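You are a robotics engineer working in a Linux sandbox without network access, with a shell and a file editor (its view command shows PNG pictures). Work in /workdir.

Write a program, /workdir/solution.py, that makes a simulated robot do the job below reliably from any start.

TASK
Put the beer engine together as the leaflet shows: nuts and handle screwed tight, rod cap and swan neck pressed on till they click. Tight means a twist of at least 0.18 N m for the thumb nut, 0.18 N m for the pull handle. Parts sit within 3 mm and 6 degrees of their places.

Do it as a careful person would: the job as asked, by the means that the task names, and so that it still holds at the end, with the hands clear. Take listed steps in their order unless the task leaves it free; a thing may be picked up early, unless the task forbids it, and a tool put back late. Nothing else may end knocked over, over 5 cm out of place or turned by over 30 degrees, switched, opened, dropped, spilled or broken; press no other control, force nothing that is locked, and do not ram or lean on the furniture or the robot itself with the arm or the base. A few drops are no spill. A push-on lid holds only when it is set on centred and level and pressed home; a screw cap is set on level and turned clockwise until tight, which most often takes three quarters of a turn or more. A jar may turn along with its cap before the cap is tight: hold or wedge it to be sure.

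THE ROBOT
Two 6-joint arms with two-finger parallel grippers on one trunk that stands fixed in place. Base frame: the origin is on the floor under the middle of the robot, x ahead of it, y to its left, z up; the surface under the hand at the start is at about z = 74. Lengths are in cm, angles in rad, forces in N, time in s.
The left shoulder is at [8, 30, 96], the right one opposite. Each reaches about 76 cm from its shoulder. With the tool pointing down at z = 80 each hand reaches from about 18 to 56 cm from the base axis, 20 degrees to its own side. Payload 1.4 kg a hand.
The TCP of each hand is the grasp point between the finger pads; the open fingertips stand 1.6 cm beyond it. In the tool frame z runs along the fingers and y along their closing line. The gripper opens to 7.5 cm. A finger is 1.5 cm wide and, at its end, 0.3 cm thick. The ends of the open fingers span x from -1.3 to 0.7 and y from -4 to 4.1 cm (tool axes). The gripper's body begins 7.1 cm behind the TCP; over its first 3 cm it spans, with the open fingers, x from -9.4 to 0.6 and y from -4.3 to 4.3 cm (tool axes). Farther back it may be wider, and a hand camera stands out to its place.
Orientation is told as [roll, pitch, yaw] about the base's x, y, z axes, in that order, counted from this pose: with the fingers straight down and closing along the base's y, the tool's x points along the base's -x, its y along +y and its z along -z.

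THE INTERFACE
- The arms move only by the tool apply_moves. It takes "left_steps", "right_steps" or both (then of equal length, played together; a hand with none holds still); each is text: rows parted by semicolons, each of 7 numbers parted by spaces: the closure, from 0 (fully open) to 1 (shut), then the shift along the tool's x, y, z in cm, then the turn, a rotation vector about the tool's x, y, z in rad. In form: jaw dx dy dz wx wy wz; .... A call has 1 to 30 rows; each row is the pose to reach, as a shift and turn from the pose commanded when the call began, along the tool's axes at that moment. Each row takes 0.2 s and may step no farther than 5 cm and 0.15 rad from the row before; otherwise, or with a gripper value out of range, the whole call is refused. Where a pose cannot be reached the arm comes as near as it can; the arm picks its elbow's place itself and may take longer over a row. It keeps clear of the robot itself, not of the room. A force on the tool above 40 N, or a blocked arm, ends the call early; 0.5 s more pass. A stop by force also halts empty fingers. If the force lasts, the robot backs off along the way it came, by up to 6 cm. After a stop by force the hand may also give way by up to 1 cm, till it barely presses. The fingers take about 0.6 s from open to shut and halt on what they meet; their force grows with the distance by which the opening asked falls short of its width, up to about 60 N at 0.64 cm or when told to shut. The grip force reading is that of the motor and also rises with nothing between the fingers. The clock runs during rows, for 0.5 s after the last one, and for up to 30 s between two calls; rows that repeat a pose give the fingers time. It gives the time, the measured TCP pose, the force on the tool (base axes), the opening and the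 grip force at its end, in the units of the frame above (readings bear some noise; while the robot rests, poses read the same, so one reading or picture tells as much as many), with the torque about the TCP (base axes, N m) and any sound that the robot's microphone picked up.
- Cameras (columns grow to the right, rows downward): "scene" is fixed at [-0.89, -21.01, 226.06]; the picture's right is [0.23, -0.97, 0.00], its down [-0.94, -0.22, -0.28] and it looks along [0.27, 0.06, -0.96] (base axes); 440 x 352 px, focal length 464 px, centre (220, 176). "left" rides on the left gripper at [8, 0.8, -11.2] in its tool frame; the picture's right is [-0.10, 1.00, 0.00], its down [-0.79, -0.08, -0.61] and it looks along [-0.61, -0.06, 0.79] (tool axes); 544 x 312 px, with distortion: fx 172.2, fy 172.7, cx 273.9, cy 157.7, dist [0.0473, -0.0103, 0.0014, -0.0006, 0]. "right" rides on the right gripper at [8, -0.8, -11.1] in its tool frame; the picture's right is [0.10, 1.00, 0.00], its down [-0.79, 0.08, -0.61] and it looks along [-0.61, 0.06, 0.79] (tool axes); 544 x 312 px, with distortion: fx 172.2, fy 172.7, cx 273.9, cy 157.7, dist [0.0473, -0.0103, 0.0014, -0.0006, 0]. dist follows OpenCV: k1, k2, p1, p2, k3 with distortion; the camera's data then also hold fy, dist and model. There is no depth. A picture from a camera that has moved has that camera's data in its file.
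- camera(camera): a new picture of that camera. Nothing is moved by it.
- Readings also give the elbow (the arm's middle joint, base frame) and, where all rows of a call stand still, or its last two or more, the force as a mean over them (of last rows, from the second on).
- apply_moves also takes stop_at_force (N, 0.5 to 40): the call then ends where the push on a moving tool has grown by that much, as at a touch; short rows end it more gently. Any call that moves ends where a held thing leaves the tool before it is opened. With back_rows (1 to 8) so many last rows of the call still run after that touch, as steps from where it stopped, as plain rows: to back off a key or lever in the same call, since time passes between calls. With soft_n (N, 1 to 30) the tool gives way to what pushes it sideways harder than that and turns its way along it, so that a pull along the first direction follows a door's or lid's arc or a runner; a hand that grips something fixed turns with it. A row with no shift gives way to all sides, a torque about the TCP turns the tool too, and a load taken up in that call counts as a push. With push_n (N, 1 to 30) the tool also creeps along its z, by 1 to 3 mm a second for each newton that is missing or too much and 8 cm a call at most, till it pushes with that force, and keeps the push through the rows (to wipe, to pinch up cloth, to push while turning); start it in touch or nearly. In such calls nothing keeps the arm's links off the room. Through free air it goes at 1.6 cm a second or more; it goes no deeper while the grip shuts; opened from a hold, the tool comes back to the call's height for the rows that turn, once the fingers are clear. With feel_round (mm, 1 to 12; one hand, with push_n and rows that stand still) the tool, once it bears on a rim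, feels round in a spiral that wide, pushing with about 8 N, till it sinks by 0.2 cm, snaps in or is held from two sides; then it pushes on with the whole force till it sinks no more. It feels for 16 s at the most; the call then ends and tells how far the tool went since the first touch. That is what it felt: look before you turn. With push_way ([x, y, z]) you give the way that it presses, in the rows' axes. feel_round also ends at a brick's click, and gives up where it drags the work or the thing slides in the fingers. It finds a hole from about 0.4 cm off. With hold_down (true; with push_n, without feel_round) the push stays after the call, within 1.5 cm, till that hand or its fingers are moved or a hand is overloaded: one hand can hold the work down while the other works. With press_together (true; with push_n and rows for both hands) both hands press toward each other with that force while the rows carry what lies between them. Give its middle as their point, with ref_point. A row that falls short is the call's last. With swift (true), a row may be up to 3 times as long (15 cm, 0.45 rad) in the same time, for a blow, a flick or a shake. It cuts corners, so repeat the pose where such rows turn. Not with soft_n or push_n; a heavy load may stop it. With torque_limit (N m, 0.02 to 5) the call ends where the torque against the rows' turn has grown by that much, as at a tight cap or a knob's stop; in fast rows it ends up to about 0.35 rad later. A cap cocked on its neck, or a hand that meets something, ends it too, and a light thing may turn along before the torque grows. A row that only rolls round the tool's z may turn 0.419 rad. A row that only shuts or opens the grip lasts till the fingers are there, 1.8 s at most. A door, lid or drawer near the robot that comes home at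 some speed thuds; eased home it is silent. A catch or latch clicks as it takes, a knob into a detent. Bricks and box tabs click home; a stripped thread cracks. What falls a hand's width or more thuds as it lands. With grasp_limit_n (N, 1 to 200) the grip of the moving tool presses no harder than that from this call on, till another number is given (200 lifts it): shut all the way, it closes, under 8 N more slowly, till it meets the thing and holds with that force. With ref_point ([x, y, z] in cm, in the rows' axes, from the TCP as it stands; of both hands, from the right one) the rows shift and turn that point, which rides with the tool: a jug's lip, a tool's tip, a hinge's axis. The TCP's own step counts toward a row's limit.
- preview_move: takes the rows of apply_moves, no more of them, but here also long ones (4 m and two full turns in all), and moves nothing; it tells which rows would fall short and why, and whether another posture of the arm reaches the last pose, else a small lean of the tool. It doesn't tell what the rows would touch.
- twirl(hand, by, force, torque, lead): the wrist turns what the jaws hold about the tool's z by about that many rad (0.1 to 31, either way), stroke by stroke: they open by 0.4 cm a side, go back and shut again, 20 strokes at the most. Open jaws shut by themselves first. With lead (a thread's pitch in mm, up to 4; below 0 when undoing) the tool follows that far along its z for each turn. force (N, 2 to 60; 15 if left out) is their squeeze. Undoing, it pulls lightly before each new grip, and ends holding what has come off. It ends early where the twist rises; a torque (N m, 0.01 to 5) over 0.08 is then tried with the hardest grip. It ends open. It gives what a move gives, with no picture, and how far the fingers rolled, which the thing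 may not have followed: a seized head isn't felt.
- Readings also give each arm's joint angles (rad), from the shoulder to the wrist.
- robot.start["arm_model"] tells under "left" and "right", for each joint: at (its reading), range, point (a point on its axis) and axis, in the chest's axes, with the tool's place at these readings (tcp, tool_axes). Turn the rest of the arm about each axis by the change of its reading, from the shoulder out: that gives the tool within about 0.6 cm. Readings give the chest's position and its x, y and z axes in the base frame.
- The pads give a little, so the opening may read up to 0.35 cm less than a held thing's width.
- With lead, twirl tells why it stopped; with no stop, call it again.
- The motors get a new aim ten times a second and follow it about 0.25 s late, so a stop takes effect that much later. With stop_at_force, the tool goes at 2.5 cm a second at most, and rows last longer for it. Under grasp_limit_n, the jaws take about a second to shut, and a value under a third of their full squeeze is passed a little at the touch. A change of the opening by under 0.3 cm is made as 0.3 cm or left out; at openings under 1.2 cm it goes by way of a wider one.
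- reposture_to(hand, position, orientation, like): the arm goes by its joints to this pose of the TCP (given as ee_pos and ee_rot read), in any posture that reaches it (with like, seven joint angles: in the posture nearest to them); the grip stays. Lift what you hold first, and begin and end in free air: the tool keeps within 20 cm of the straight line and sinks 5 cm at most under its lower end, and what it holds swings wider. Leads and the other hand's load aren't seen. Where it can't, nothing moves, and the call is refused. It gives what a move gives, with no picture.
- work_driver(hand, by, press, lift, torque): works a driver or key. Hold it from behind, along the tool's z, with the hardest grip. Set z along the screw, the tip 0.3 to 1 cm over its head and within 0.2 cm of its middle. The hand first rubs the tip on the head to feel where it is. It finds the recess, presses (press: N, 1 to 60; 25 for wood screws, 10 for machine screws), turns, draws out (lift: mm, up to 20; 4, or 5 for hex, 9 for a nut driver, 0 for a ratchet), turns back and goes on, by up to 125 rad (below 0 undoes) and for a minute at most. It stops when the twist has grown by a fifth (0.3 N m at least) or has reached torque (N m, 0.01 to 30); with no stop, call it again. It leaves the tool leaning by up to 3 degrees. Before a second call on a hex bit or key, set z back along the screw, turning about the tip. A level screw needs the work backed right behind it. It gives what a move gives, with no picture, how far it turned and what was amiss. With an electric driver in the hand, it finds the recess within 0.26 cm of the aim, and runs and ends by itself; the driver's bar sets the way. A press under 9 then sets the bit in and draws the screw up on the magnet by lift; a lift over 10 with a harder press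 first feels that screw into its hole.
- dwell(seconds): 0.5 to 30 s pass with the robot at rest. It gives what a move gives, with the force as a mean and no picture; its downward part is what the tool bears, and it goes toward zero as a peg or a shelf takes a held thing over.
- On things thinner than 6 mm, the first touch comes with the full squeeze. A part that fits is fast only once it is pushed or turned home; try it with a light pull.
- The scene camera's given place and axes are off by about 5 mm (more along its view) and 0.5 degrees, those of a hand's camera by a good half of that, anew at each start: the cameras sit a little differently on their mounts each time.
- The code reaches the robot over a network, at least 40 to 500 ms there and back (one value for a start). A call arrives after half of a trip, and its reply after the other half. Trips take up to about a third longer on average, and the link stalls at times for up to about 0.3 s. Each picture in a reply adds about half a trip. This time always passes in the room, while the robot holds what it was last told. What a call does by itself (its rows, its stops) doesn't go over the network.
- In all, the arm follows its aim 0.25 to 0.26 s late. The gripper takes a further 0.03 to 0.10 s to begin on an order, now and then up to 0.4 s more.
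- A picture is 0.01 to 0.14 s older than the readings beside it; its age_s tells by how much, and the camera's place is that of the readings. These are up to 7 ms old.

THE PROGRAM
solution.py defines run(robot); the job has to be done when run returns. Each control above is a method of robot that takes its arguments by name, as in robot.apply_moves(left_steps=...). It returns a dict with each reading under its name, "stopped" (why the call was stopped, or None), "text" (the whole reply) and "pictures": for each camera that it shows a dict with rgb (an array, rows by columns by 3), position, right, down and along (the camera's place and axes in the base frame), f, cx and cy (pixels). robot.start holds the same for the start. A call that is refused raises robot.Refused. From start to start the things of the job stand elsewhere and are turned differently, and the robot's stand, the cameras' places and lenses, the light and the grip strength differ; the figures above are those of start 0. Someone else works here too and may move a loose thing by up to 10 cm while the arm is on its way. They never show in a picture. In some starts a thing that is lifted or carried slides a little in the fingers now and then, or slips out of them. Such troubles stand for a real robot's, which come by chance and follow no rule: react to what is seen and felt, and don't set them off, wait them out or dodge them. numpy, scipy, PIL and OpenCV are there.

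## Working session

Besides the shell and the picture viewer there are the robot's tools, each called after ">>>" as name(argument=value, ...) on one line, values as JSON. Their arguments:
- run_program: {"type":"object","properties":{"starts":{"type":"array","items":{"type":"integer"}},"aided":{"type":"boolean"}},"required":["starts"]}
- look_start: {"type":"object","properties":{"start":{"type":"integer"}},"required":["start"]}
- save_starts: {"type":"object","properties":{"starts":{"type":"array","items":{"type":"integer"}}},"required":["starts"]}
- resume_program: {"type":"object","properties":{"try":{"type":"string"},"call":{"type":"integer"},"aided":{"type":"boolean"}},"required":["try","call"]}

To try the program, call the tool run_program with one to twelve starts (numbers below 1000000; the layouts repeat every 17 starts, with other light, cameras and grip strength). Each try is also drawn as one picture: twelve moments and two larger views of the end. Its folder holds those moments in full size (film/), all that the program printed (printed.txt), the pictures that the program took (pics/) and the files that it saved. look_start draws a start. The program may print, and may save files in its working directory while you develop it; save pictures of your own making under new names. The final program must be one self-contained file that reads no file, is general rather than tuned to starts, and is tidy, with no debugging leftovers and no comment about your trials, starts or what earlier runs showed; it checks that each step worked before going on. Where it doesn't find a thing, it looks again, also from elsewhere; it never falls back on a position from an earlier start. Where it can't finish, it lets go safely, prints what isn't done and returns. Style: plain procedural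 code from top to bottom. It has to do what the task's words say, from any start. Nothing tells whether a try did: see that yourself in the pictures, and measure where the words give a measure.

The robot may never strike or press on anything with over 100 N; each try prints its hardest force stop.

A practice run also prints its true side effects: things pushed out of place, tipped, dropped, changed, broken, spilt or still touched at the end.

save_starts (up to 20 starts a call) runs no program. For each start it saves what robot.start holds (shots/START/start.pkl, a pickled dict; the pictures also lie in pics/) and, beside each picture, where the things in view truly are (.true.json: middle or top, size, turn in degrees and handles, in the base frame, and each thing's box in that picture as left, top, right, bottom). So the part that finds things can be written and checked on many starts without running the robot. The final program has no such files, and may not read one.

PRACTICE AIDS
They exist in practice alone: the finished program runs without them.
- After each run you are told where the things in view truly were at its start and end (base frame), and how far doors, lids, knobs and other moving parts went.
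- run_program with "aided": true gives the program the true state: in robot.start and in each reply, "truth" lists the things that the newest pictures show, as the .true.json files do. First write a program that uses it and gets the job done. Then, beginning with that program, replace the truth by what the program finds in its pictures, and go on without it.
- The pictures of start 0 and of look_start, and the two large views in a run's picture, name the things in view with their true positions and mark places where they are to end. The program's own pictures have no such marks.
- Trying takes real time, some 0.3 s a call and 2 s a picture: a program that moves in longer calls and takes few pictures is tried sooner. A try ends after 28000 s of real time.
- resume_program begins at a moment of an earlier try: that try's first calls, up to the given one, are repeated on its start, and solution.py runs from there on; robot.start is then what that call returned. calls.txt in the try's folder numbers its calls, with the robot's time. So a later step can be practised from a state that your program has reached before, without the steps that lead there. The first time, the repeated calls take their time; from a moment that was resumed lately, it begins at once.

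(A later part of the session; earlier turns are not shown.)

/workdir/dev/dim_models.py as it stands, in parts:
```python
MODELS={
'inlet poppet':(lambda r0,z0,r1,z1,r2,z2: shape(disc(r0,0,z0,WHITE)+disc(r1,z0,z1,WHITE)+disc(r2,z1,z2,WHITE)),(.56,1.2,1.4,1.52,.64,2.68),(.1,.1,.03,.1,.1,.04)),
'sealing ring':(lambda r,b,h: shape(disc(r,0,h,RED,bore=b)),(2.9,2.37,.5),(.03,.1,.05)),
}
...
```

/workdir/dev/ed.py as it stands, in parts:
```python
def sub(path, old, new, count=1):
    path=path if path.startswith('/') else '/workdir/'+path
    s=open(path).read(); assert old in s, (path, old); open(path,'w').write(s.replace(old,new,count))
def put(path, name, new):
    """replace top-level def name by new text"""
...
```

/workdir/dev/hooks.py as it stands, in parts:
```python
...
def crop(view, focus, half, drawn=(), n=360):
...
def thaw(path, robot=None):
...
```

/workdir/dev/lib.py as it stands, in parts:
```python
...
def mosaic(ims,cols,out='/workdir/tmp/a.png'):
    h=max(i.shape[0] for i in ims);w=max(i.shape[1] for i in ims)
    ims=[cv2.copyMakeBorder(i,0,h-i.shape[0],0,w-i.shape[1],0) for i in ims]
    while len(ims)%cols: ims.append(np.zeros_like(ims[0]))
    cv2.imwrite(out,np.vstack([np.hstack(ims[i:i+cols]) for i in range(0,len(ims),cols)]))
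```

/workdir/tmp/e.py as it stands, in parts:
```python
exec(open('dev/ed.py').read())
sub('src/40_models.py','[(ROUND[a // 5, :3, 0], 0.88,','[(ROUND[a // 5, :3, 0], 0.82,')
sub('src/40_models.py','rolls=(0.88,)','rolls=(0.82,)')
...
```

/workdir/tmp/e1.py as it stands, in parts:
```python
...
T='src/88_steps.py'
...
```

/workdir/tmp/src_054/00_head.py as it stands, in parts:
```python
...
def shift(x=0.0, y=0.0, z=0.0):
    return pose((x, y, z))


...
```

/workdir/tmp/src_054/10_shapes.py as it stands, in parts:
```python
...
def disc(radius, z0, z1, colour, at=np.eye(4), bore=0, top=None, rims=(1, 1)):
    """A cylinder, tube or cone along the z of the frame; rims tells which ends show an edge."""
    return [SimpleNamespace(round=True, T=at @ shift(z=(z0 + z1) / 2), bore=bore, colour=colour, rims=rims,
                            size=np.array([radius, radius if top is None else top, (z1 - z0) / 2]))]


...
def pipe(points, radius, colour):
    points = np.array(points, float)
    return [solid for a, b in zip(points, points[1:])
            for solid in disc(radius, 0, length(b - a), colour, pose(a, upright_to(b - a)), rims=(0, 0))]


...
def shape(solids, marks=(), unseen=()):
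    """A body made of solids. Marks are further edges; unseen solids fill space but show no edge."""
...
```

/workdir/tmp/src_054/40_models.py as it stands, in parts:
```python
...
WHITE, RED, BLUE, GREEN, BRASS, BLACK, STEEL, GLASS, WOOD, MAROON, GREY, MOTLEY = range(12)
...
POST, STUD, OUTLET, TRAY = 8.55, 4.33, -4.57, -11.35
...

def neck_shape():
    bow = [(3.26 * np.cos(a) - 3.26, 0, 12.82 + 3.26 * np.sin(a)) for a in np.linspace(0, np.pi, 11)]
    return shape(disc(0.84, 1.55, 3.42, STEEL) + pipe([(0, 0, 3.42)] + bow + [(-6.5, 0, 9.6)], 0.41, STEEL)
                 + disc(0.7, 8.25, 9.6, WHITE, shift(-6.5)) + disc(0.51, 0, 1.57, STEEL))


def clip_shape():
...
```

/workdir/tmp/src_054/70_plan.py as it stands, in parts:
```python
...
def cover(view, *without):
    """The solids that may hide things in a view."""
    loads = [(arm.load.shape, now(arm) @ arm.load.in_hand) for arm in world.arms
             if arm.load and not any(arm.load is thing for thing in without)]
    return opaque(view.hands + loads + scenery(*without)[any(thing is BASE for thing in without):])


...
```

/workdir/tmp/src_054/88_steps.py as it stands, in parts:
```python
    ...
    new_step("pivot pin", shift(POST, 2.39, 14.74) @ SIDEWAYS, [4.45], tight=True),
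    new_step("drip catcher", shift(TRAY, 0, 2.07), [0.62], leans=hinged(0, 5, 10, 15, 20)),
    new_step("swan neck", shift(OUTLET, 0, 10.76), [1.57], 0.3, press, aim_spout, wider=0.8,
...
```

```bash
cd /workdir && cat dev/lib.py dev/ed.py dev/m_run.py; cat tmp/neck1.py; ls -d */ ; ls -d 054* tries/054* 2>/dev/null | head -20
```

```text
# offline: src + hooks
import glob,pickle,json,time,sys
for f in sorted(glob.glob('/workdir/src/*.py')): exec(compile(open(f).read(),f,'exec'))
exec(open('/workdir/dev/hooks.py').read())
note=lambda *a: print(*a)
keep=lambda *a,**k: None
def mosaic(ims,cols,out='/workdir/tmp/a.png'):
    h=max(i.shape[0] for i in ims);w=max(i.shape[1] for i in ims)
    ims=[cv2.copyMakeBorder(i,0,h-i.shape[0],0,w-i.shape[1],0) for i in ims]
    while len(ims)%cols: ims.append(np.zeros_like(ims[0]))
    cv2.imwrite(out,np.vstack([np.hstack(ims[i:i+cols]) for i in range(0,len(ims),cols)]))
def sub(path, old, new, count=1):
    path=path if path.startswith('/') else '/workdir/'+path
    s=open(path).read(); assert old in s, (path, old); open(path,'w').write(s.replace(old,new,count))
def put(path, name, new):
    """replace top-level def name by new text"""
    import re
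    path=path if path.startswith('/') else '/workdir/'+path
    s=open(path).read(); m=re.search(r'^def '+name+r'\(.*?(?=^\S|\Z)',s[:],re.S|re.M) 
    a=m.start(); m2=re.search(r'^[^\s)]',s[a+4:].split('\n',1)[1],re.M); head=a+4+len(s[a+4:].split('\n',1)[0])+1
    b=head+m2.start() if m2 else len(s)
    open(path,'w').write(s[:a]+(new.strip('\n')+('\n\n\n' if m2 else '\n') if new.strip() else '')+s[b:])
# dev main: RESUME=None or checkpoint glob
import builtins, resource, sys
def print(*a, **k):
    if 'file' in k: return builtins.print(*a, **k)
    if sys.exc_info()[0] not in (None, Trouble): note(traceback.format_exc())
    note('PRINT', *a); builtins.print(DEV.n, *[str(x)[:70] for x in a])
def rss(): return resource.getrusage(0).ru_maxrss // 1000, round(time.process_time())
def found_line(th):
    ts = DEV.truth.get(th.name) or [t for k, v in DEV.truth.items() if th.name in k for t in v]
    c = centre_of(th)[:3, 3] if th.kind else th.T[:3, 3]; e = ''
    if ts and th.name != 'leaflet':
        t = min(ts, key=lambda t: length((t['centre'] - c)[:2])); e = f"err {(c - t['centre']).round(1)} true tilt {t['tilt']} yaw {t['yaw']}"
    return f"{th.name} {c.round(1)} tilt {np.degrees(np.arccos(np.clip(th.T[2,2],-1,1))):.0f} yaw {np.degrees(heading(th.T)):.0f} merit {getattr(th,'merit',0):.2f} sure {th.sure} {e}"
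_find_things = find_things
def find_things(views):
    keep('survey', views=views); _find_things(views)
    for th in world.things: note('FOUND', found_line(th))
def _rank(r, views, part, poses):
    note('rank', len(views), found_line(part), np.array([f.merit for f in r]))
    if len(views) < 5:
        for v in views:
            f = fit([(v, cover(v, part))], part.shape, part.T, centre_of(part), (.4, .4, .2, 0, 0, .05), 5, True); note('   own', (f.T - part.T)[:3, 3], round(f.score, 2), v.picture.get('age_s'))
        keep('v close ' + part.name, views=views, part=part); snap('close ' + part.name, views, centre_of(part)[:3, 3], max(3, .7 * part.kind.span.max()), [part])
    elif len(views) < 16: keep('resurvey', views=views, part=part)
wrap_fn('rank', _rank)
wrap_fn('find_at_seat', lambda r, part, step: note('ATSEAT', part.name, eng(r.T), f'score {r.score:.2f} merit {r.merit:.2f}', truth_of(part)))
wrap_fn('find_again', lambda r, part, step: note('AGAIN', found_line(part), 'placed', part.placed))
wrap_fn('find_large', lambda r, views, name, body: note('LARGE', name, f'{r.score:.2f}', r.T[:3, 3], round(np.degrees(heading(r.T)))))
_recover = recover
def recover(part, step):
    keep('trouble', k=[s is step for s in STEPS].index(True), part=part); _recover(part, step)
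_insert = insert
def insert(part, step, move):
    k = [s is step for s in STEPS].index(True)
    keep(f'brought {k}', k=k, part=part); gap = _insert(part, step, move); note('SEATED', part.name, round(gap, 2), eng(part.T)); return gap
def run(robot):
    try:
        first = 0
        if robot.start['t'] > 0:
            d = thaw(glob.glob('/workdir/runs/' + RESUME.replace('@', os.getcwd().split('_')[-1]))[0], robot); first = d.get('k', 13)
            if 'part' in d:
                part, step = d['part'], STEPS[first]; part.sure = 'trouble' not in RESUME
                carry_out(step, part); first += 1
        else:
            keep_truth(robot.start); begin(robot)
            note('calibrated', len(world.sightings), 'engine', world.engine[:3, 3], np.degrees(heading(world.engine)), [(np.degrees(a.offsets), a.base[:3, 3]) for a in world.arms])
        for k in range(first, LAST + 1):
            keep(f'before {k}', k=k); note('STEP', k, STEPS[k].name, rss())
            carry_out(STEPS[k], next(t for t in world.things if t.name == STEPS[k].name and not t.placed))
        print('done')
    except Trouble as e:
        print('STOP', e)
    except Exception:
        note(traceback.format_exc()); builtins.print(traceback.format_exc().strip().split("\n")[-1][:150]); return
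    clear_hands()
exec(open("/workdir/dev/lib.py").read())
ims=[]
for r,n in (('054_start54','1030'),('054_start55','156[12]'),('054_start60','1183'),('054_start65','092[12]')):
    d=thaw(sorted(glob.glob(f'runs/{r}/ck/{n}_v_measure_swan*'))[0]); part,views=d['part'],d['views']
    t=[t for t in DEV.last if t['name']=='swan neck'][0]
    T=world.engine@part.seat@spin(EZ,(t['yaw']+90)*DEG)
    s=[(v,cover(v,part)) for v in views]
    a=fit(s,part.shape,part.T,part.T,(.01,)*3+(.001,)*3,1,True); b=fit(s,part.shape,T,T,(.07,.07,.15,.012,.012,.01),5,True)
    print(r,eng(a.T),a.scores,'|',eng(b.T),b.scores,b.x[-2:],t['yaw'],t['tilt'],t['foot_top_z'])
    for TT in (a.T,b.T):
        ims.append(crop(views[0],(T@shift(-2.5,0,8.5))[:3,3],9.5,[(part.shape,TT,s[0][1])],n=440))
mosaic(ims,4)
dev/
pics/
runs/
shots/
snaps/
src/
start0/
tmp/
```

```bash
cd /workdir && cat dev/build.py dev/sum.py dev/lg.py; ls dev; cat dev/hooks.py 2>/dev/null | head -150
```

```text
#!/usr/bin/env python3
# build.py            -> final solution (src only)
# build.py main.py [K=V ...] -> src + dev hooks + that main
import sys,glob
s=''.join(open(f).read() for f in sorted(glob.glob('/workdir/src/*.py')))
if len(sys.argv)>1:
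    s+=open('/workdir/dev/hooks.py').read()+'\n'+''.join(f"{a.split('=')[0]} = {a.split('=',1)[1]}\n" for a in sys.argv[2:])+open(sys.argv[1]).read()
compile(s,'solution.py','exec'); open('/workdir/solution.py','w').write(s); print(len(s.split('\n')),'lines')
#!/usr/bin/env python3
# sum.py run : one line per step
import sys,glob,re
r=sys.argv[1].split(':')
for run in sorted(glob.glob(f'/workdir/runs/{int(r[0]):03d}_'+(f'start{r[1]}' if len(r)>1 else '*'))):
    out=[];cur=None
    for l in open(run+'/log.txt'):
        m=re.match(r'\[(\d+) (\d+)s \d+r\] (.*)',l)
        if not m: continue
        t=m[3]
        if t.startswith('STEP'): cur=dict(k=t.split()[1],n=m[1],m=0,p='',t=0,h=''); out.append(cur)
        if not cur: continue
        if t.startswith('measure'): cur['m']+=1
        if t.startswith('PLAN'): cur['p']+=re.search(r' (l|r)(eft|ight) ',t)[1]
        if t.startswith('PRINT') and 'done' not in t: cur['t']+=1
        h=re.search(r'heard: (\w+)',t)
        if h and h[1]!='snap': cur['h']+='/'+h[1]
    print(run.split('_')[-1],' '.join(f"{c['k']}@{c['n']}:{c['p']}{c['m']}{'!'*c['t']}{c['h']}" for c in out))
#!/usr/bin/env python3
# lg.py run[:start] [from] [to] [all] : compact log
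import sys,glob,re
r=sys.argv[1].split(':'); a=int(sys.argv[2]) if len(sys.argv)>2 else 0; b=int(sys.argv[3]) if len(sys.argv)>3 else 1e9; al=len(sys.argv)>4
for run in sorted(glob.glob(f'/workdir/runs/{int(r[0]):03d}_'+(f'start{r[1]}' if len(r)>1 else '*'))):
  print('==',run.split('/')[-1])
  for l in open(run+'/log.txt'):
    m=re.match(r'\[(\d+) (\d+)s \d+r\] (.*)',l)
    if not m:
        if l.strip() and not l.startswith('  '): print(l.rstrip()[:150])
        continue
    n=int(m[1]); t=re.sub(r' *(force )?stops so far.*?(?=heard|$)','',m[3])
    if not a<=n<=b or t.startswith('engine seen') and 'None' not in t or t.startswith('Traceback'): continue
    if t.startswith('  .') and not al and not re.search(r'w [\d.]+ +\S',t): continue
    t=re.sub(r' yaw -?[\d.]+ \(est -?\d+\)','',t); t=re.sub(r' x \[[^\]]*\]','',t); t=re.sub(r'\] \[[\d ]+\]',']',t)
    t=re.sub(r' +',' ',t).replace('[ ','[').replace(' ]',']').replace(' 0.',' .').replace('[0.','[.').replace('-0.','-.').replace('est-true','e-t').replace('true tilt','tt').replace('scores','sc')
    t=re.sub(r'^measure [a-z ]+','m ',t); t=re.sub(r'^(sight|load) [a-z ]+score',r'\1',t)
    t=re.sub(r'\(the readings.*|; the commanded pose.*?one|stopped in row.*?hand\):|\| sup.*','',t) if not al else t
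    if not al and (t.startswith('sight') or t.startswith(' own') or t.startswith('rank')): continue
    print(n,t[:150])
build.py
cal.py
crude.py
dim_models.py
dims.py
dims_base.py
e1.py
ed.py
explib.py
fake.py
feas.py
found.py
hooks.py
kin.py
ld.py
lg.py
lib.py
m_clip.py
m_exp.py
m_flex.py
m_run.py
m_yaw.py
mem.sh
off.py
pc.py
remeasure.py
sn.py
steps.py
sum.py
tilt.py
v.py
vision_old.py


# ================================================================ DEV LAYER
import os, pickle, time, traceback, copy, glob
np.set_printoptions(precision=2, suppress=True, linewidth=200)
DEV = SimpleNamespace(n=0, t=0, log=None, truth={}, t0=time.time(), snaps=0, quiet=False)
BOSS=[(57.4,-13),(52.5,16),(51.6,17.2),(63,8),(58.5,3),(62,-3),(57.5,8),(56.5,-2),(60,7),(62.5,-2),(57.5,3),(57,-13),(56,1),(57,7),(62.5,9),(62.5,-12),(62.5,-13)]

def note(*a):
    if DEV.log is None: DEV.log = open('log.txt', 'a')
    print(f'[{DEV.n} {DEV.t:.0f}s {time.time()-DEV.t0:.0f}r]', *a, file=DEV.log, flush=True)

def six(T):
    v = untwist(T); return f'{v[:3]} {np.degrees(v[3:]).round(1)}'

def eng(T):
    L = inverse(world.engine) @ T
    return f'{L[:3,3]} z{np.degrees(L[:2,2]).round(1)} yaw{np.degrees(heading(L)):.1f}'

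def keep_truth(r):
    tr = r.get('truth') if isinstance(r, dict) else None
    if tr:
        tr = tr['things'] if isinstance(tr, dict) else tr
        DEV.last = tr
        for name in {t['name'] for t in tr}:
            new = [t for t in tr if t['name'] == name]
            old = DEV.truth.get(name, [])
            if name == 'thumb nut' and len(new) == 1 and old:
                old = sorted(old, key=lambda t: -length(np.array(t['centre']) - new[0]['centre']))
                if len(old) == 2 or length(np.array(old[0]['centre']) - new[0]['centre']) > 1: new = new + old[:1]
            DEV.truth[name] = new

def truth_of(part):
    c = centre_of(part)[:3, 3]
    ts = [t for t in getattr(DEV, 'last', []) if t['name'] == part.name]
    if not ts: return ''
    t = min(ts, key=lambda t: length(t['centre'] - c))
    return f"est-true {c - t['centre']} true tilt {t['tilt']} yaw {t['yaw']} (est {np.degrees(heading(part.T)):.0f}) z {t['foot_top_z']}"

_call = call
def call(name, **a):
    r = _call(name, **a)
    DEV.n += 1; DEV.t = r.get('t', DEV.t); keep_truth(r)
    if name != 'camera':
        side = 'left' if 'left_steps' in a or a.get('hand') == 'left' else 'right'; arm = world.arms[side == 'right']
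        opts = {k: v for k, v in a.items() if not k.endswith('_steps')}
        rows = a.get(side + '_steps', '').count(';') + 1
        extra = [l for l in r['text'].split('\n') if l.strip() and not l.startswith(('t:', 'left_', 'right_', 'chest')) and 'joints allow' not in l]
        if not DEV.quiet or r['stopped']:
            note('  .', side[0], rows, opts or '', 'at', (inverse(world.engine) @ now(arm))[:3, 3] if hasattr(world, 'engine') else '', 'F', arm.force.round().astype(int), 'w', arm.width, *(['grip', r[side + '_finger_force']] * (rows == 1 and 'grasp_limit_n' in a and a['grasp_limit_n'] < 100 and DEV.n < 200)), r['stopped'] or '', ' '.join(extra)[:260])
    return r

_prepare = prepare
def prepare(picture):
    v = _prepare(picture); v.picture = picture; return v

def crop(view, focus, half, drawn=(), n=360):
    eye = view.T[:3, 3]; d = unit(focus - eye); r = unit(np.cross(d, EZ)); dn = np.cross(d, r); D = length(focus - eye)
    g = np.linspace(-half, half, n); P = focus + g[None, :, None] * r + g[:, None, None] * dn
    uv = project(view, P).astype('f4')
    im = cv2.remap(view.picture['rgb'][:, :, ::-1], uv[..., 0], uv[..., 1], cv2.INTER_LANCZOS4)
    im = np.ascontiguousarray((255 * (im / 255.) ** .7).astype('u1'))
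    for k, (body, T, cov) in enumerate(drawn):
        _, pts, _, _ = seen_edges(view, body, T, cov)
        for p in pts:
            w = (p - eye) * D / ((p - eye) @ d); u, v = (np.array([w @ r, w @ dn]) / half + 1) / 2 * (n - 1)
            if 0 <= u < n - 1 and 0 <= v < n - 1: im[int(v):int(v)+2, int(u):int(u)+2] = [(0, 255, 0), (0, 255, 255), (255, 0, 255), (255, 255, 0)][k % 4]
    return im

def snap(tag, views, focus, half, things=()):
    os.makedirs('snaps', exist_ok=True)
    ims = [crop(v, focus, half, [(BASE, world.engine, cover(v, BASE)) if t is BASE else (t.shape, t.T, cover(v, t)) for t in things if t is not None]) for v in views]
    im = np.ascontiguousarray(np.hstack(ims)); cv2.putText(im, f'{DEV.n} {tag}', (3, 13), 0, .45, (0, 255, 0), 1)
    DEV.snaps += 1
    cv2.imwrite(f'snaps/{DEV.n:04d}_{DEV.snaps%10}_{tag.replace(" ", "_")}.jpg', im, [1, 92])

def freeze(obj):
    class P(pickle.Pickler):
        def persistent_id(self, o):
            return ids.get(id(o))
    ids = {id(world.robot): ('robot',), id(BASE): ('BASE',), id(PEG_BOARD): ('PEG_BOARD',), id(PARTS_BLOCK): ('PARTS_BLOCK',)}
    for name, k in KINDS.items(): ids[id(k)] = ('kind', name); ids[id(k.shape)] = ('shape', name)
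    def gather_views(o):
        if isinstance(o, (list, tuple)): [gather_views(x) for x in o]
        elif isinstance(o, dict): [gather_views(x) for x in o.values()]
        elif hasattr(o, 'slant'):
            for f in ('gx', 'gy', 'slant'): ids[id(getattr(o, f))] = ('none',)
    gather_views(obj); gather_views(list(vars(world).values()))
    import io; b = io.BytesIO(); P(b).dump(obj); return b.getvalue()

def thaw(path, robot=None):
    class U(pickle.Unpickler):
        def persistent_load(self, k):
            return {'robot': lambda: robot, 'none': lambda: None, 'kind': lambda: KINDS[k[1]], 'shape': lambda: KINDS[k[1]].shape}.get(k[0], lambda: globals()[k[0]])()
    d = U(open(path, 'rb')).load()
    vars(world).clear(); vars(world).update(d['world']); DEV.n = d['n']; DEV.truth = d.get('truth', {}); DEV.last = d.get('last', [])
    def mend(o):
        if isinstance(o, (list, tuple)): [mend(x) for x in o]
        elif isinstance(o, dict): [mend(x) for x in o.values()]
        elif hasattr(o, 'slant') and o.slant is None:
            v = _prepare(o.picture)
            for f in ('rgb', 'gx', 'gy', 'slant'): setattr(o, f, getattr(v, f))
    vars(world).setdefault('chance', np.random.default_rng(0)); vars(world).setdefault('clicked', False); vars(world).setdefault('table', table_top((17, -76), (100, 76)))
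    for t in world.things:
        if getattr(t, 'kind', None): t.shape = t.kind.shape
    for a in world.arms:
        for k, v in dict(synced=9, bent=0, bearing=0, way_back=None).items(): vars(a).setdefault(k, v)
        a.balls = hand_balls(a.told)
    for t in world.things:
        for k, v in dict(failures=[], doubts=0, sure=True, score=.3, lift=(getattr(t, 'sunk', 0) + 2.5) * EZ, lean=.025 if getattr(t, 'sunk', 0) else .008).items(): vars(t).setdefault(k, v)
        if hasattr(t, 'move'): vars(t.move).setdefault('aside', np.zeros(3)); vars(t.move).setdefault('in_hand', t.in_hand)
    mend(d); return d

def keep(tag, **extra):
    os.makedirs('ck', exist_ok=True)
    open(f'ck/{DEV.n:04d}_{tag.replace(" ", "_")}.pkl', 'wb').write(freeze(dict(world=vars(world), n=DEV.n, truth=DEV.truth, last=getattr(DEV, 'last', []), **extra)))

def true_T(t):
    n=t['name']; c=np.array(t['centre'],float); R=spin(EZ,t['yaw']*DEG)
    if n not in KINDS: return pose((c[0],c[1],74))@R
    k=KINDS[n]
    if n=='pivot pin': R=R@SIDEWAYS
    elif t['tilt']>20: R=R@spin(EY,-t['tilt']*DEG)
    return pose(c)@R@pose(-k.middle)

def things_of(truth):
    out=[]
    for t in truth:
        k=KINDS.get(t['name'])
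        out.append(new_thing(t['name'],k.shape if k else {'peg board':PEG_BOARD,'parts block':PARTS_BLOCK}.get(t['name']) or shape([],unseen=box(-t['size'][0]/2,t['size'][0]/2,-t['size'][1]/2,t['size'][1]/2,0,t['size'][2],GLASS)),true_T(t)))
        sunk={'swan neck':1.8,'pull handle':1.4}.get(t['name'],0)
        if sunk: out[-1].lift=(sunk+2.5)*EZ; out[-1].lean=.025
    return out

def wrap_fn(name, after):
    if name not in globals(): return
    f = globals()[name]
    def g(*a, **k):
        r = f(*a, **k); after(r, *a, **k); return r
    globals()[name] = g

def _sight(r, view, part, *a, **k):
    note('sight', part.name, f'score {r.score:.2f}', r.counts, 'x', r.x.round(1), 'stand', (view.arm.stand @ inverse(view.arm.base))[:3, 3], truth_of(part))
    snap('sight ' + part.name, [view], centre_of(part)[:3, 3], max(2.5, .7 * part.kind.span.max()), [part])
    keep('v sight ' + part.name, views=[view], part=part)
wrap_fn('sight', _sight)
wrap_fn('sight_engine', lambda r, view: note('engine seen', view.arm.side, None if r is None else six(inverse(view.T) @ r)))

def _load(r, part, views, *a):
    view = views[0]
```

```bash
cd /workdir && sed -n 150,200p dev/hooks.py; ls runs/054_*/ck/*spout* ; cat dev/dims.py | head -60
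```

```text
    view = views[0]
    if len(views) > 1: return
    note('load', part.name, f'score {r.score:.2f}', r.counts, 'x', r.x, truth_of(part))
    snap('load ' + part.name, [view], centre_of(part)[:3, 3], max(2.5, .7 * part.kind.span.max()), [part])
    keep('v load ' + part.name, views=[view], part=part)
wrap_fn('find_in_hand', _load)

def _measure(r, arm, support=None, *a, **k):
    part = arm.load
    if k.get('afresh') and hasattr(DEV, 'G'): note('INHAND', part.name, six(pose((part.in_hand @ pose(part.kind.middle))[:3, 3] - (inverse(DEV.G) @ pose(part.kind.middle))[:3, 3], (part.in_hand @ DEV.G)[:3, :3])))
    note('measure', part.name, eng(part.T), 'scores', r.scores, r.counts, 'x', np.abs(r.x[:24]).reshape(4, 6).max(1).round(1), truth_of(part), ('| sup ' + eng(support.T)) if support else '')
    snap('measure ' + part.name, r.views, part.T[:3, 3], max(4, .55 * part.kind.span[:2].max()), [part, BASE, support])
    keep('v measure ' + part.name, views=r.views, part=part, support=support)
wrap_fn('measure', _measure)

def _plan(m, part, *a, **k):
    T = inverse(world.engine) @ m.place @ m.G; DEV.G = m.G
    note('PLAN', part.name, m.arm.side, f'score {m.score:.2f} final {m.final} width {m.width} tilt {np.degrees(np.arccos(np.clip(-T[2,2],-1,1))):.0f} az {np.degrees(np.arctan2(-T[0,2],T[1,2])):.0f} G', m.G[:3, 3])
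wrap_fn('plan_move', _plan)

def _sights(r, views, part):
    DEV.views = views; DEV.kept = len(r)
wrap_fn('seat_sights', _sights)
def _spout(r, part):
    note('SPOUT', round(np.degrees(r), 1), eng(part.T), DEV.kept, len(DEV.views), truth_of(part))
    keep('v spout', views=DEV.views, part=part)
wrap_fn('spout_angle', _spout)

def _seat(r, part):
    r.views = DEV.views
    note('CHECK', part.name, eng(part.T), 'scores', r.scores, truth_of(part))
    snap('check ' + part.name, r.views, centre_of(part)[:3, 3], max(4, .6 * part.kind.span.max()), [part, BASE])
    keep('v check ' + part.name, views=r.views, part=part)
wrap_fn('check_seat', _seat)

_play = play_rows
def play_rows(arm, aims, jaws=None, **o):
    before = arm.aim; r = _play(arm, aims, jaws, **o)
    with open('moves.txt', 'a') as f:
        print(DEV.n, int(arm.side == 'right'), int(arm.load is not None), len(aims), *np.r_[joints(arm.side, np.concatenate([before[None], aims])[-2]), joints(arm.side, arm.aim), joints(arm.side, arm.read), arm.force, arm.torque].round(5), file=f)
    return r
runs/054_start43/ck/1085_v_spout.pkl
runs/054_start54/ck/1044_v_spout.pkl
runs/054_start55/ck/1576_v_spout.pkl
runs/054_start55/ck/1593_v_spout.pkl
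runs/054_start55/ck/1610_v_spout.pkl
runs/054_start55/ck/1627_v_spout.pkl
runs/054_start55/ck/1708_v_spout.pkl
runs/054_start56/ck/1183_v_spout.pkl
runs/054_start56/ck/1200_v_spout.pkl
runs/054_start56/ck/1217_v_spout.pkl
runs/054_start56/ck/1234_v_spout.pkl
runs/054_start56/ck/1304_v_spout.pkl
runs/054_start59/ck/0964_v_spout.pkl
runs/054_start59/ck/0981_v_spout.pkl
runs/054_start59/ck/0998_v_spout.pkl
runs/054_start59/ck/1015_v_spout.pkl
runs/054_start59/ck/1086_v_spout.pkl
runs/054_start60/ck/1197_v_spout.pkl
runs/054_start60/ck/1214_v_spout.pkl
runs/054_start60/ck/1231_v_spout.pkl
runs/054_start60/ck/1248_v_spout.pkl
runs/054_start60/ck/1314_v_spout.pkl
runs/054_start62/ck/0897_v_spout.pkl
runs/054_start65/ck/0935_v_spout.pkl
runs/054_start66/ck/0870_v_spout.pkl
runs/054_start67/ck/0959_v_spout.pkl
runs/054_start67/ck/0976_v_spout.pkl
runs/054_start67/ck/0993_v_spout.pkl
runs/054_start67/ck/1010_v_spout.pkl
runs/054_start67/ck/1127_v_spout.pkl
# dims.py name [runs glob] : refit a part's dimensions from saved views
exec(open('/workdir/dev/lib.py').read())
exec(open('/workdir/dev/dim_models.py').read())
name=sys.argv[1]; make,p0,sd=MODELS[name]; p0=np.array(p0,float); sd=np.broadcast_to(sd,p0.shape)
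fs=sorted(f for g in sys.argv[2:] for f in glob.glob(f'/workdir/runs/{g}*/ck/*_v_*{name.replace(" ","_")}.pkl'))
sight_=[f for f in fs if 'measure' not in f]; meas=[f for f in fs if 'measure' in f]
fs=sight_[::len(sight_)//24+1]+meas[::len(meas)//16+1]
data=[]
for f in fs:
    d=thaw(f); part=d['part']
    data.append(dict(T=part.T@shift(z=float(os.environ.get('DZ',0))),x=np.zeros(6),views=[(v,cover(v,part)) for v in d['views']],f=f))
if os.environ.get('WIDE'):
    for D in data:
        r=fit(D['views'],make(*p0),D['T'],D['T']@pose(KINDS[name].middle),np.array([.2,.2,.25,.03,.03,.02]),10); D['T']=r.T; print(D['f'].split('/')[-1][:14],round(r.score,2),r.x[:6].round(1))
p=p0.copy(); n=len(p); sp=np.array([.1,.1,.1,.03,.03,.03])
for it,reach in enumerate((2.5,2,1.6,1.4,1.4,1.4)):
    body=make(*p); var=[make(*(p+1e-4*e)) for e in np.eye(n)]
    H=np.diag(1/sd**2); g=(p0-p)/sd**2; back=[]; sc=[]
    for D in data:
        T=D['T']@twist(D['x']); rows=[]
        for v,cov in D['views']:
            idx,pts,pix,nor=seen_edges(v,body,T,cov)
            if len(idx)<5: continue
            eye=carry(inverse(T),[v.T[:3,3]])[0]; base=outline(body,eye)[0]
            J=np.zeros((len(idx),n))
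            for k,b in enumerate(var):
                o=outline(b,eye)[0]
                if len(o)==len(base): J[:,k]=np.sum((project(v,carry(T,o[idx]))-pix)*nor,1)/1e-4
            A=np.einsum('ni,nij->nj',nor,pixel_slopes(v,pts,pix,T)); off,cl=find_edges(v,pix,nor,reach)
            w=.6*cl/(1+(off/(.5*reach))**2)**2; sc.append(np.sum(cl*np.exp(-(off/.9)**2))/(len(cl)+8))
            rows.append(np.column_stack([A,J,off,w]))
        if not rows: back.append(None); continue
        r=np.vstack(rows); A,J,off,w=r[:,:6],r[:,6:-2],r[:,-2],r[:,-1]
        Haa=A.T@(A*w[:,None])+np.diag(1/sp**2); Haj=A.T@(J*w[:,None]); ga=A.T@(w*off)-D['x']/sp**2
        S=np.linalg.solve(Haa,np.column_stack([Haj,ga])); H+=J.T@(J*w[:,None])-Haj.T@S[:,:-1]; g+=J.T@(w*off)-Haj.T@S[:,-1]; back.append(S)
    dp=np.linalg.solve(H,g); p+=dp
    for D,S in zip(data,back):
        if S is not None: D['x']+=S[:,-1]-S[:,:-1]@dp
    if it in (0,5): print('score',np.mean(sc).round(3))
import inspect
print(len(data),' '.join(f'{k}={a:.2f}({b:.2f}±{c:.2f})' for k,a,b,c in zip(inspect.signature(make).parameters,p,p0,np.sqrt(np.diag(np.linalg.inv(H))))))
body=make(*p); ims=[]
for D in data[::len(data)//8+1]:
    T=D['T']@twist(D['x'])
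    for v,cov in D['views']: ims.append(crop(v,carry(T,[KINDS[name].middle])[0],max(1.8,.62*KINDS[name].span.max()),[(body,T,cov)],300))
mosaic(ims[:12],4)
```

```bash
cd /workdir && cat > tmp/neck2.py <<'E'
exec(open("/workdir/dev/lib.py").read())
ims=[]
for f in ['054_start54/ck/1044','054_start62/ck/0897','054_start66/ck/0870','054_start43/ck/1085']:
    d=thaw(f'runs/{f}_v_spout.pkl'); part,views=d['part'],d['views']
    for v in views:
        ims.append(crop(v,(part.T@shift(-4.5,0,11.5))[:3,3],5.5,[(part.shape,part.T,cover(v,part))],n=400))
mosaic(ims,4)
E
OMP_NUM_THREADS=1 python3 tmp/neck2.py; grep -n -A8 "neck" dev/dim_models.py
```

```text
15:'swan neck':(lambda r0,z0,r1,z1,r,R,zb,zs,r2,ze: shape(disc(r1,z0,z1,STEEL)+pipe([(0,0,z1)]+[(R*np.cos(a)-R,0,zb+R*np.sin(a)) for a in np.linspace(0,np.pi,11)]+[(-2*R,0,zs)],r,STEEL)+disc(r2,ze,zs,WHITE,shift(-2*R))+disc(r0,0,z0,STEEL)),(.55,1.8,.88,3.62,.49,3.22,12.85,9.6,.76,8.2),(.1,.2,.05,.2,.05,.1,.1,.2,.1,.2)),
16-})
17-MODELS['cylinder head']=(lambda a,b,g,h,c,w,o,r,bo,o0,t,hr,s,sr,R: shape(box(-a,a,-b,b,g,h,BLACK)+box(-c,-a,-w,w,g,h,BLACK)+disc(r,o0,t,BRASS,shift(-o),bore=bo)+disc(R,0,g,BLACK,rims=(1,0)),[circle(hr,shift(z=h))]+[circle(sr,shift(0,k*s,h)) for k in (-1,1)]),(2.79,5.49,.45,1.42,3.7,1.1,4.58,1.18,.62,.45,2.58,.75,4.32,.4,2.25),(.05,.03,.1,.1,.1,.1,.1,.1,.1,.15,.03,.1,.03,.1,.05))
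18-def _clip(r,h,w,y0,y1,a,b,zc,s,ia,ib,tz):
19-    rims = [circle(a, shift(0, -y, zc) @ SIDEWAYS, b / a) for y in (y0, y1)] + [circle(ia, shift(0, -y1-.03, zc) @ SIDEWAYS, ib / ia)]
20-    square = loop([(-s, -s, h), (s, -s, h), (s, s, h), (-s, s, h)])
21-    oval = [q for z, k in ((zc-.7, .92), (zc, .985), (zc+.7, .92)) for q in disc(k*a, y0+.02, y1-.02, BRASS, shift(z=z) @ SIDEWAYS)]
22-    return shape(disc(r, 0, h, BRASS) + box(-w, w, -y1, -1.1, 0, tz, BRASS), rims + square, oval)
23-MODELS['pump clip']=(_clip,(1.5,1.12,1,2.86,3.18,3.48,3.95,4.45,.79,3.2,3.65,1.12),(.05,.1,.1,.1,.05,.05,.15,.15,.1,.15,.15,.1))
24:MODELS['swan neck']=(MODELS['swan neck'][0],(.55,1.6,.86,3.42,.49,3.22,12.85,9.5,.76,8.1),MODELS['swan neck'][2])
25-MODELS['drip catcher']=(MODELS['drip catcher'][0],(5,2.8,1.97),(.1,.1,.1))
26-def _handle(r0,rb,zb,rn,zn,rf,zf,g0,g1,g2,g3,zg,g4,zt,rt,kz,kr):
27-    grip=[(g0,zf),(g1,6.2),(g2,9.8),(g3,zg),(g4,zt)]
28-    knob=[(.6,kz-.7),(kr,kz),(.8*kr,kz+.55),(.3,19.0)]
29-    return shape(disc(r0,0,zb,BRASS,top=rb)+disc(rb,zb,zn,BRASS,top=rn,rims=(0,1))+disc(rn,zn,zf,BRASS,top=rf,rims=(0,1))+lathe(grip,BLACK)+disc(rt,zt,zt+.4,BRASS)+lathe(knob,BRASS))
30-MODELS['pull handle']=(_handle,(1.45,1.52,2.15,1.18,2.7,1.37,4.0,1.14,1.12,1.48,1.83,13.2,1.43,16.5,1.46,18.15,.89),(.1,.1,.3,.1,.3,.1,.3,.1,.1,.1,.05,.5,.1,.2,.1,.1,.1))
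```

View /workdir/tmp/a.png

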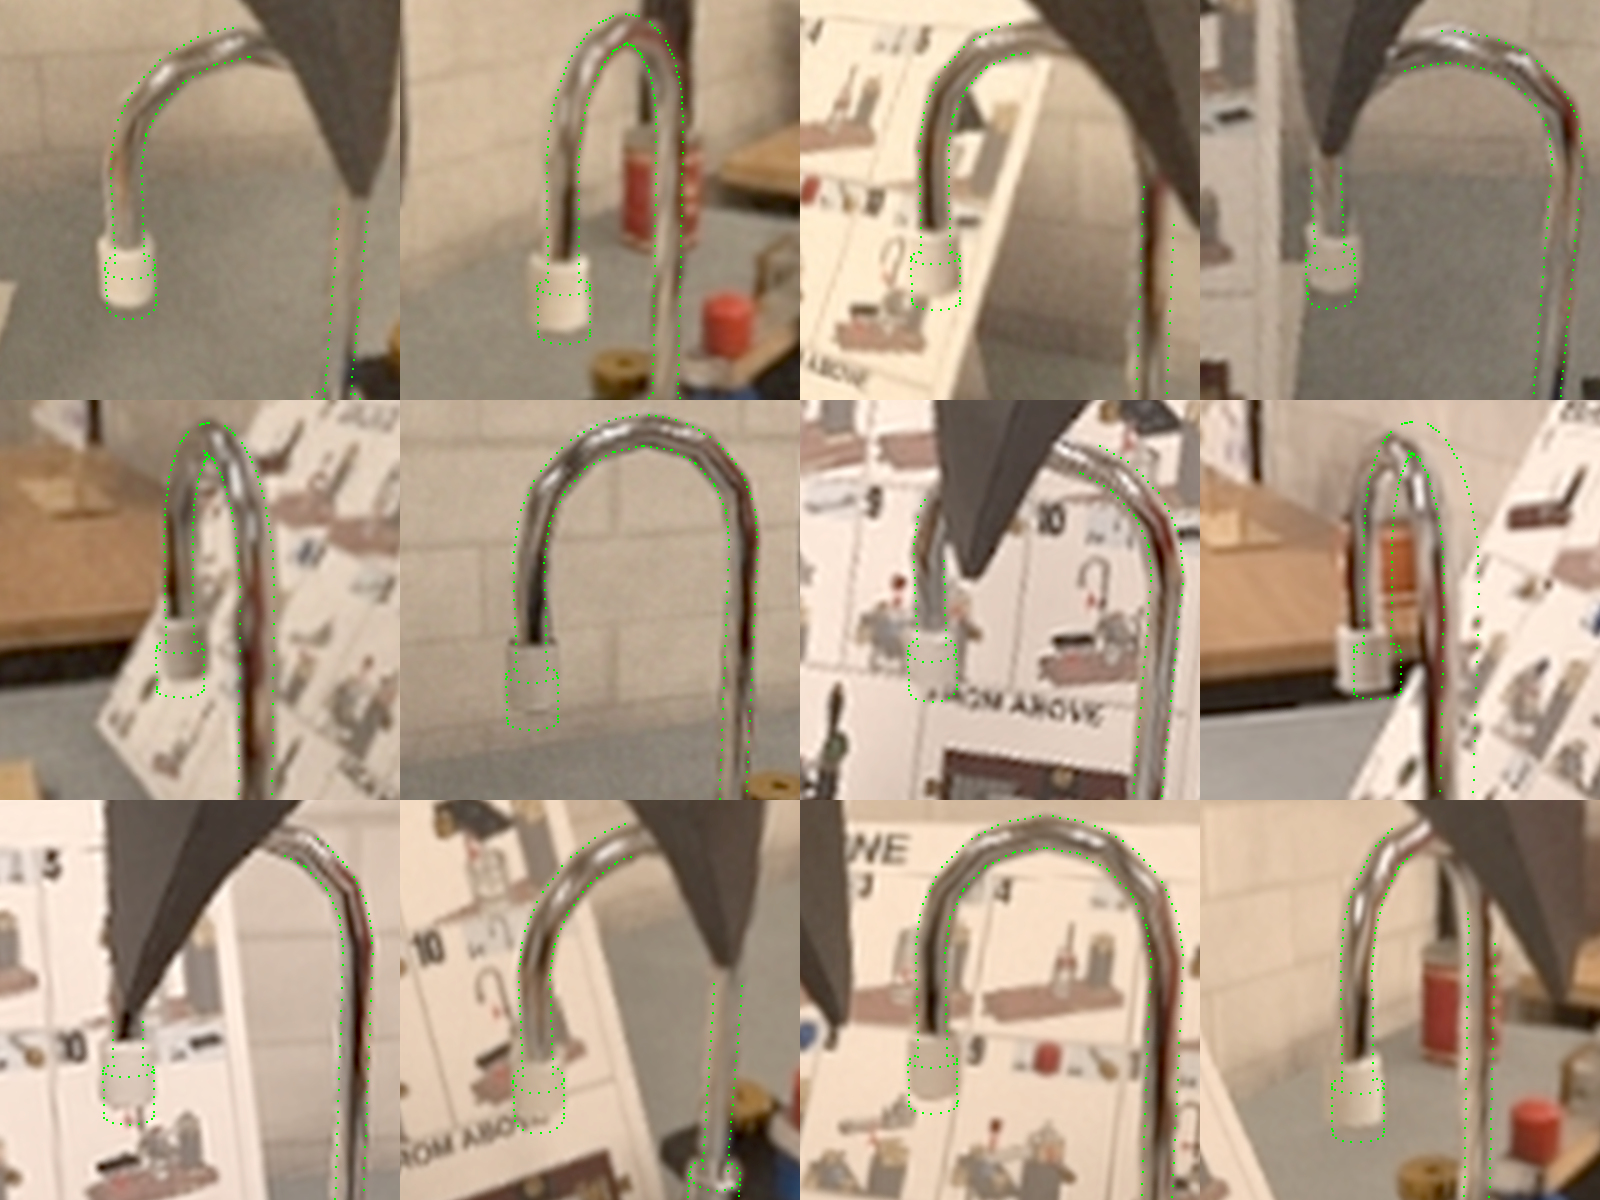

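```bash
cd /workdir && cat >> dev/dim_models.py <<'E'
def _neck(r0,z0,r1,z1,r,R,H,zb,zs,r2,ze,xs):
    N=int(os.environ.get('SEG',6))
    bow=[(R*np.cos(a)-R,0,zb+H*np.sin(a)) for a in np.linspace(0,np.pi,N+1)]
    return shape(disc(r1,z0,z1,STEEL)+pipe([(0,0,z1)]+bow+[(-xs,0,zs)],r,STEEL)+disc(r2,ze,zs,WHITE,shift(-xs))+disc(r0,0,z0,STEEL))
MODELS['swan neck']=(_neck,(.51,1.57,.84,3.42,.42,3.26,3.3,12.82,10.2,.7,8.55,6.5),(.05,.03,.05,.1,.05,.1,.1,.15,.2,.1,.2,.1))
E
sed -e "s#^fs=sorted.*#fs=sorted(f for g in sys.argv[2:] for f in glob.glob(f'/workdir/runs/{g}*/ck/*_v_*{name.replace(\" \",\"_\")}.pkl')); sp_=sorted(glob.glob('/workdir/runs/054*/ck/*_v_spout.pkl'))#" -e "s#^fs=sight_.*#fs=sight_[::len(sight_)//20+1]+meas[::len(meas)//16+1]+sp_[::2]#" dev/dims.py > tmp/dims_neck.py
sed -i "s#^    data.append(dict(T=part.T@shift#    if 'spout' in f:\n        data+= [dict(T=part.T,x=np.zeros(6),views=[(v,cover(v,part)) for v in d['views'] if fit([(v,cover(v,part))],part.shape,part.T,part.T,(.05,)*3+(.003,)*3,1).score>.25],f=f)]; continue\n&#" tmp/dims_neck.py
(SEG=6 OMP_NUM_THREADS=1 python3 tmp/dims_neck.py "swan neck" 054 > tmp/o6.txt 2>&1; cp tmp/a.png tmp/a6.png) & (SEG=8 OMP_NUM_THREADS=1 python3 tmp/dims_neck.py "swan neck" 054 > tmp/o8.txt 2>&1) ; wait; cat tmp/o6.txt tmp/o8.txt; (SEG=5 OMP_NUM_THREADS=1 python3 tmp/dims_neck.py "swan neck" 054 > tmp/o5.txt 2>&1) & (SEG=7 OMP_NUM_THREADS=1 python3 tmp/dims_neck.py "swan neck" 054 > tmp/o7.txt 2>&1) ; wait; cat tmp/o5.txt tmp/o7.txt
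```

```text
score 0.373
score 0.409
50 r0=0.49(0.51±0.01) z0=1.59(1.57±0.02) r1=0.87(0.84±0.01) z1=3.45(3.42±0.02) r=0.40(0.42±0.00) R=3.24(3.26±0.01) H=3.28(3.30±0.04) zb=12.80(12.82±0.04) zs=10.25(10.20±0.03) r2=0.74(0.70±0.01) ze=8.64(8.55±0.02) xs=6.46(6.50±0.01)
score 0.362
score 0.404
50 r0=0.49(0.51±0.01) z0=1.59(1.57±0.02) r1=0.87(0.84±0.01) z1=3.45(3.42±0.02) r=0.40(0.42±0.00) R=3.23(3.26±0.01) H=3.31(3.30±0.04) zb=12.73(12.82±0.04) zs=10.24(10.20±0.03) r2=0.74(0.70±0.01) ze=8.64(8.55±0.02) xs=6.46(6.50±0.01)
score 0.356
score 0.395
50 r0=0.49(0.51±0.01) z0=1.59(1.57±0.02) r1=0.87(0.84±0.01) z1=3.45(3.42±0.02) r=0.40(0.42±0.00) R=3.26(3.26±0.01) H=3.29(3.30±0.04) zb=12.82(12.82±0.04) zs=10.23(10.20±0.03) r2=0.74(0.70±0.01) ze=8.64(8.55±0.02) xs=6.47(6.50±0.01)
score 0.365
score 0.404
50 r0=0.49(0.51±0.01) z0=1.59(1.57±0.02) r1=0.87(0.84±0.01) z1=3.45(3.42±0.02) r=0.40(0.42±0.00) R=3.23(3.26±0.01) H=3.29(3.30±0.04) zb=12.77(12.82±0.04) zs=10.25(10.20±0.03) r2=0.74(0.70±0.01) ze=8.64(8.55±0.02) xs=6.46(6.50±0.01)
```

```bash
cd /workdir && cat > tmp/e1.py <<'E'
exec(open('dev/ed.py').read())
put('src/40_models.py','neck_shape','''
def neck_shape():
    bow = [(3.24 * np.cos(a) - 3.24, 0, 12.81 + 3.26 * np.sin(a)) for a in np.linspace(0, np.pi, 7)]
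    return shape(disc(0.86, 1.57, 3.44, STEEL) + pipe([(0, 0, 3.44)] + bow + [(-6.47, 0, 10.25)], 0.4, STEEL)
                 + disc(0.74, 8.64, 10.25, WHITE, shift(-6.47)) + disc(0.5, 0, 1.58, STEEL))
''')
sub('src/88_steps.py','shift(TRAY, 0, 2.07)','shift(-11.2, 0.04, 2.07)')
E
python3 tmp/e1.py; cat dev/remeasure.py; cat tmp/errs.py; grep -h "INHAND swan\|PLAN swan" runs/054*/log.txt | cut -c1-150
```

```text
# remeasure.py runglob part [n] : replays the first n measurements of a part with the present src
exec(open("/workdir/dev/lib.py").read())
note=snap=lambda *a,**k: None
name=sys.argv[2]; N=int(sys.argv[3]) if len(sys.argv)>3 else 5
if len(sys.argv)>4: exec(sys.argv[4])
for run in sorted(glob.glob('runs/'+sys.argv[1])):
    L=open(run+'/log.txt').read().split('\n')
    g=[l for l in L if 'CHECK rod cap' in l or 'CHECK gland' in l or 'CHECK cylinder head' in l or 'CHECK inlet' in l]
    gauge=np.mean([np.array(re.search(r'est-true \[(.*?)\]',l)[1].split(),float) for l in g if 'est-true' in l],0)
    fs=sorted(glob.glob(f'{run}/ck/*_v_measure_{name}*'))[:N]; out=[]; keepst=None
    for i,f in enumerate(fs):
        d=thaw(f); part,views,sup=d['part'],d['views'],d['support']; arm=views[0].arm; E=world.engine[:3,:3].T
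        t=[t for t in DEV.last if t['name']==part.name]
        if not t: continue
        t=min(t,key=lambda t: length(t['centre']-centre_of(part)[:3,3]))
        err=lambda: E@(centre_of(part)[:3,3]-t['centre']-gauge)
        tilt=lambda: np.degrees(np.arccos(min(part.T[2,2],1)))
        old=err(); oldt=tilt()
        if keepst is None:
            part.in_hand=inverse(part.move.G)
            for a in world.arms: a.stand=a.base
        else:
            part.in_hand,part.score,st=keepst
            for a,s in zip(world.arms,st): a.stand=s
        pics={v.arm.side:v.picture for v in views}
        call=lambda n,camera: {'pictures':pics}
        if keepst is None: check_load(arm); check_load(arm)
        r=measure(arm,sup,afresh=keepst is None,bearing=arm.bearing>0)
        keepst=part.in_hand,part.score,[a.stand for a in world.arms]
        if i in (0,len(fs)-1): out.append(f"{DEV.n} old{old[:2]} t{oldt:.0f} new{err()[:2]} t{tilt():.0f} tt{t['tilt']} sc{r.scores.round(2)}")
    print(run[-2:],re.sub(r' +',' ',' | '.join(out)).replace('0.','.'),flush=True)
import glob,re,sys,numpy as np
k=int(sys.argv[1])
for run in sorted(glob.glob('runs/'+sys.argv[2]+'_*')):
    L=open(run+'/log.txt').read().split('\n'); on=False; out=[]
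    g=[l for l in L if ('CHECK rod cap' in l or 'CHECK gland' in l or 'CHECK cylinder head' in l) and 'est-true' in l]
    if not g: continue
    et=lambda l: np.array(re.search(r'est-true \[(.*?)\]',l)[1].split(),float)
    gauge=np.mean([et(l) for l in g],0); ms=[]; plan=''; load=None
    def flush():
        if ms:
            E=np.array([m[0] for m in ms]); f=lambda e: f"[{-e[1]:+.2f} {e[0]:+.2f}]"
            print(run[5:].replace('_start',':'),plan,'n',len(ms),'load',f(load),'first',f(E[0]),'third',f(E[min(2,len(E)-1)]),'mean',f(E.mean(0)),re.sub(' +',' ',ms[min(1,len(ms)-1)][1]).replace('0.','.'))
        ms.clear()
    for l in L:
        if f'STEP {k} ' in l: on=True
        if f'STEP {k+1} ' in l: on=False
        if not on: continue
        if 'PLAN' in l: flush(); plan=re.search(r'(left|right)',l)[0][0]+re.search(r' tilt.*az -?\d+',l)[0].replace('tilt ','')+' z'+l.split()[-1].strip(']')[:3]
        if 'est-true' in l and '] load' in l and not ms: load=et(l)-gauge
        if 'est-true' in l and '] measure' in l: ms.append((et(l)-gauge,re.search(r'scores (\[.*?\] \[.*?\])',l)[1]))
    flush()
[989 1621s 2448r] PLAN swan neck left score 0.58 final True width 0.82 tilt 80 az 30 G [ 0.36 -0.63  8.42]
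[1006 1646s 2471r] INHAND swan neck [-0.32  0.04 -0.08] [-0.1 -2.4  0.1]
[884 1486s 2156r] PLAN swan neck left score 0.65 final True width 0.82 tilt 60 az 30 G [ 0.52 -0.91  8.99]
[902 1512s 2189r] INHAND swan neck [-0.48  0.05  0.  ] [-0.3 -3.9 -0.9]
[1454 2401s 3341r] PLAN swan neck left score 0.76 final True width 0.82 tilt 55 az 30 G [ 0.5  -0.87  9.08]
[1472 2430s 3372r] INHAND swan neck [-0.2  -0.    0.15] [ 0.6 -0.9 -0.2]
[1645 2717s 3728r] PLAN swan neck left score 0.75 final True width 0.82 tilt 55 az 30 G [ 0.5  -0.87  9.08]
[1663 2742s 3755r] INHAND swan neck [-0.31  0.02 -0.02] [ 0.2 -2.7 -0.5]
[965 1746s 2431r] PLAN swan neck left score 0.61 final True width 0.82 tilt 80 az 30 G [ 0.36 -0.63  8.42]
[982 1773s 2456r] INHAND swan neck [-0.39  0.02 -0.04] [ 0.4 -3.7 -0.3]
[1155 1936s 2813r] INHAND swan neck [-0.19 -0.03 -0.42] [ 3.7 -1.2  0.1]
[1252 2094s 3016r] PLAN swan neck right score 0.47 final True width 0.82 tilt 55 az 30 G [ 0.5  -0.87  9.08]
[1270 2121s 3047r] INHAND swan neck [-0.25 -0.03 -0.19] [ 0.8 -1.6  0.3]
[868 1468s 2191r] PLAN swan neck left score 0.62 final True width 0.82 tilt 60 az 30 G [ 0.52 -0.91  8.99]
[911 1553s 2285r] PLAN swan neck left score 0.47 final True width 0.82 tilt 80 az 30 G [ 0.36 -0.63  8.42]
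[928 1578s 2313r] INHAND swan neck [-0.3   0.08  0.12] [-0.2 -1.3 -0.7]
[1033 1731s 2504r] PLAN swan neck left score 0.51 final True width 0.82 tilt 90 az 30 G [ 0.35 -0.61  8.3 ]
[1050 1751s 2541r] INHAND swan neck [-0.33  0.02  0.07] [-0.7 -7.8 -0.9]
[966 1671s 2386r] PLAN swan neck left score 0.59 final True width 0.82 tilt 80 az 30 G [ 0.36 -0.63  8.42]
[984 1699s 2415r] INHAND swan neck [-0.26  0.04  0.01] [-0.5 -3.2 -0.9]
[1150 1846s 2705r] INHAND swan neck [-0.44 -0.01 -0.43] [ 2.  -1.4 -0.3]
[1266 2037s 2947r] PLAN swan neck right score 0.49 final True width 0.82 tilt 55 az 30 G [ 0.5  -0.87  9.08]
[1283 2061s 2975r] INHAND swan neck [-0.31  0.   -0.18] [-0.2 -2.7 -0.3]
[846 1351s 2086r] PLAN swan neck right score 0.43 final True width 0.82 tilt 60 az 30 G [ 0.52 -0.91  8.99]
[864 1380s 2114r] INHAND swan neck [-0.46 -0.   -0.33] [ 0.5 -4.   0.8]
[885 1434s 2123r] PLAN swan neck left score 0.67 final True width 0.82 tilt 55 az 30 G [ 0.5  -0.87  9.08]
[903 1462s 2147r] INHAND swan neck [-0.13  0.06 -0.2 ] [-0.7  0.2 -0.3]
[813 1287s 2014r] PLAN swan neck right score 0.48 final True width 0.82 tilt 55 az 30 G [ 0.5  -0.87  9.08]
[831 1313s 2037r] INHAND swan neck [-0.47 -0.08 -0.32] [ 1.4 -1.8  1.2]
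[907 1465s 2128r] PLAN swan neck right score 0.51 final True width 0.82 tilt 55 az 30 G [ 0.5  -0.87  9.08]
[924 1488s 2155r] INHAND swan neck [-0.25  0.07 -0.39] [-1.5  0.7 -1.3]
[1079 1740s 2457r] PLAN swan neck right score 0.51 final True width 0.82 tilt 55 az 30 G [ 0.5  -0.87  9.08]
[1095 1758s 2479r] INHAND swan neck [-0.16  0.08  0.12] [-2.  -2.  -1.6]
```

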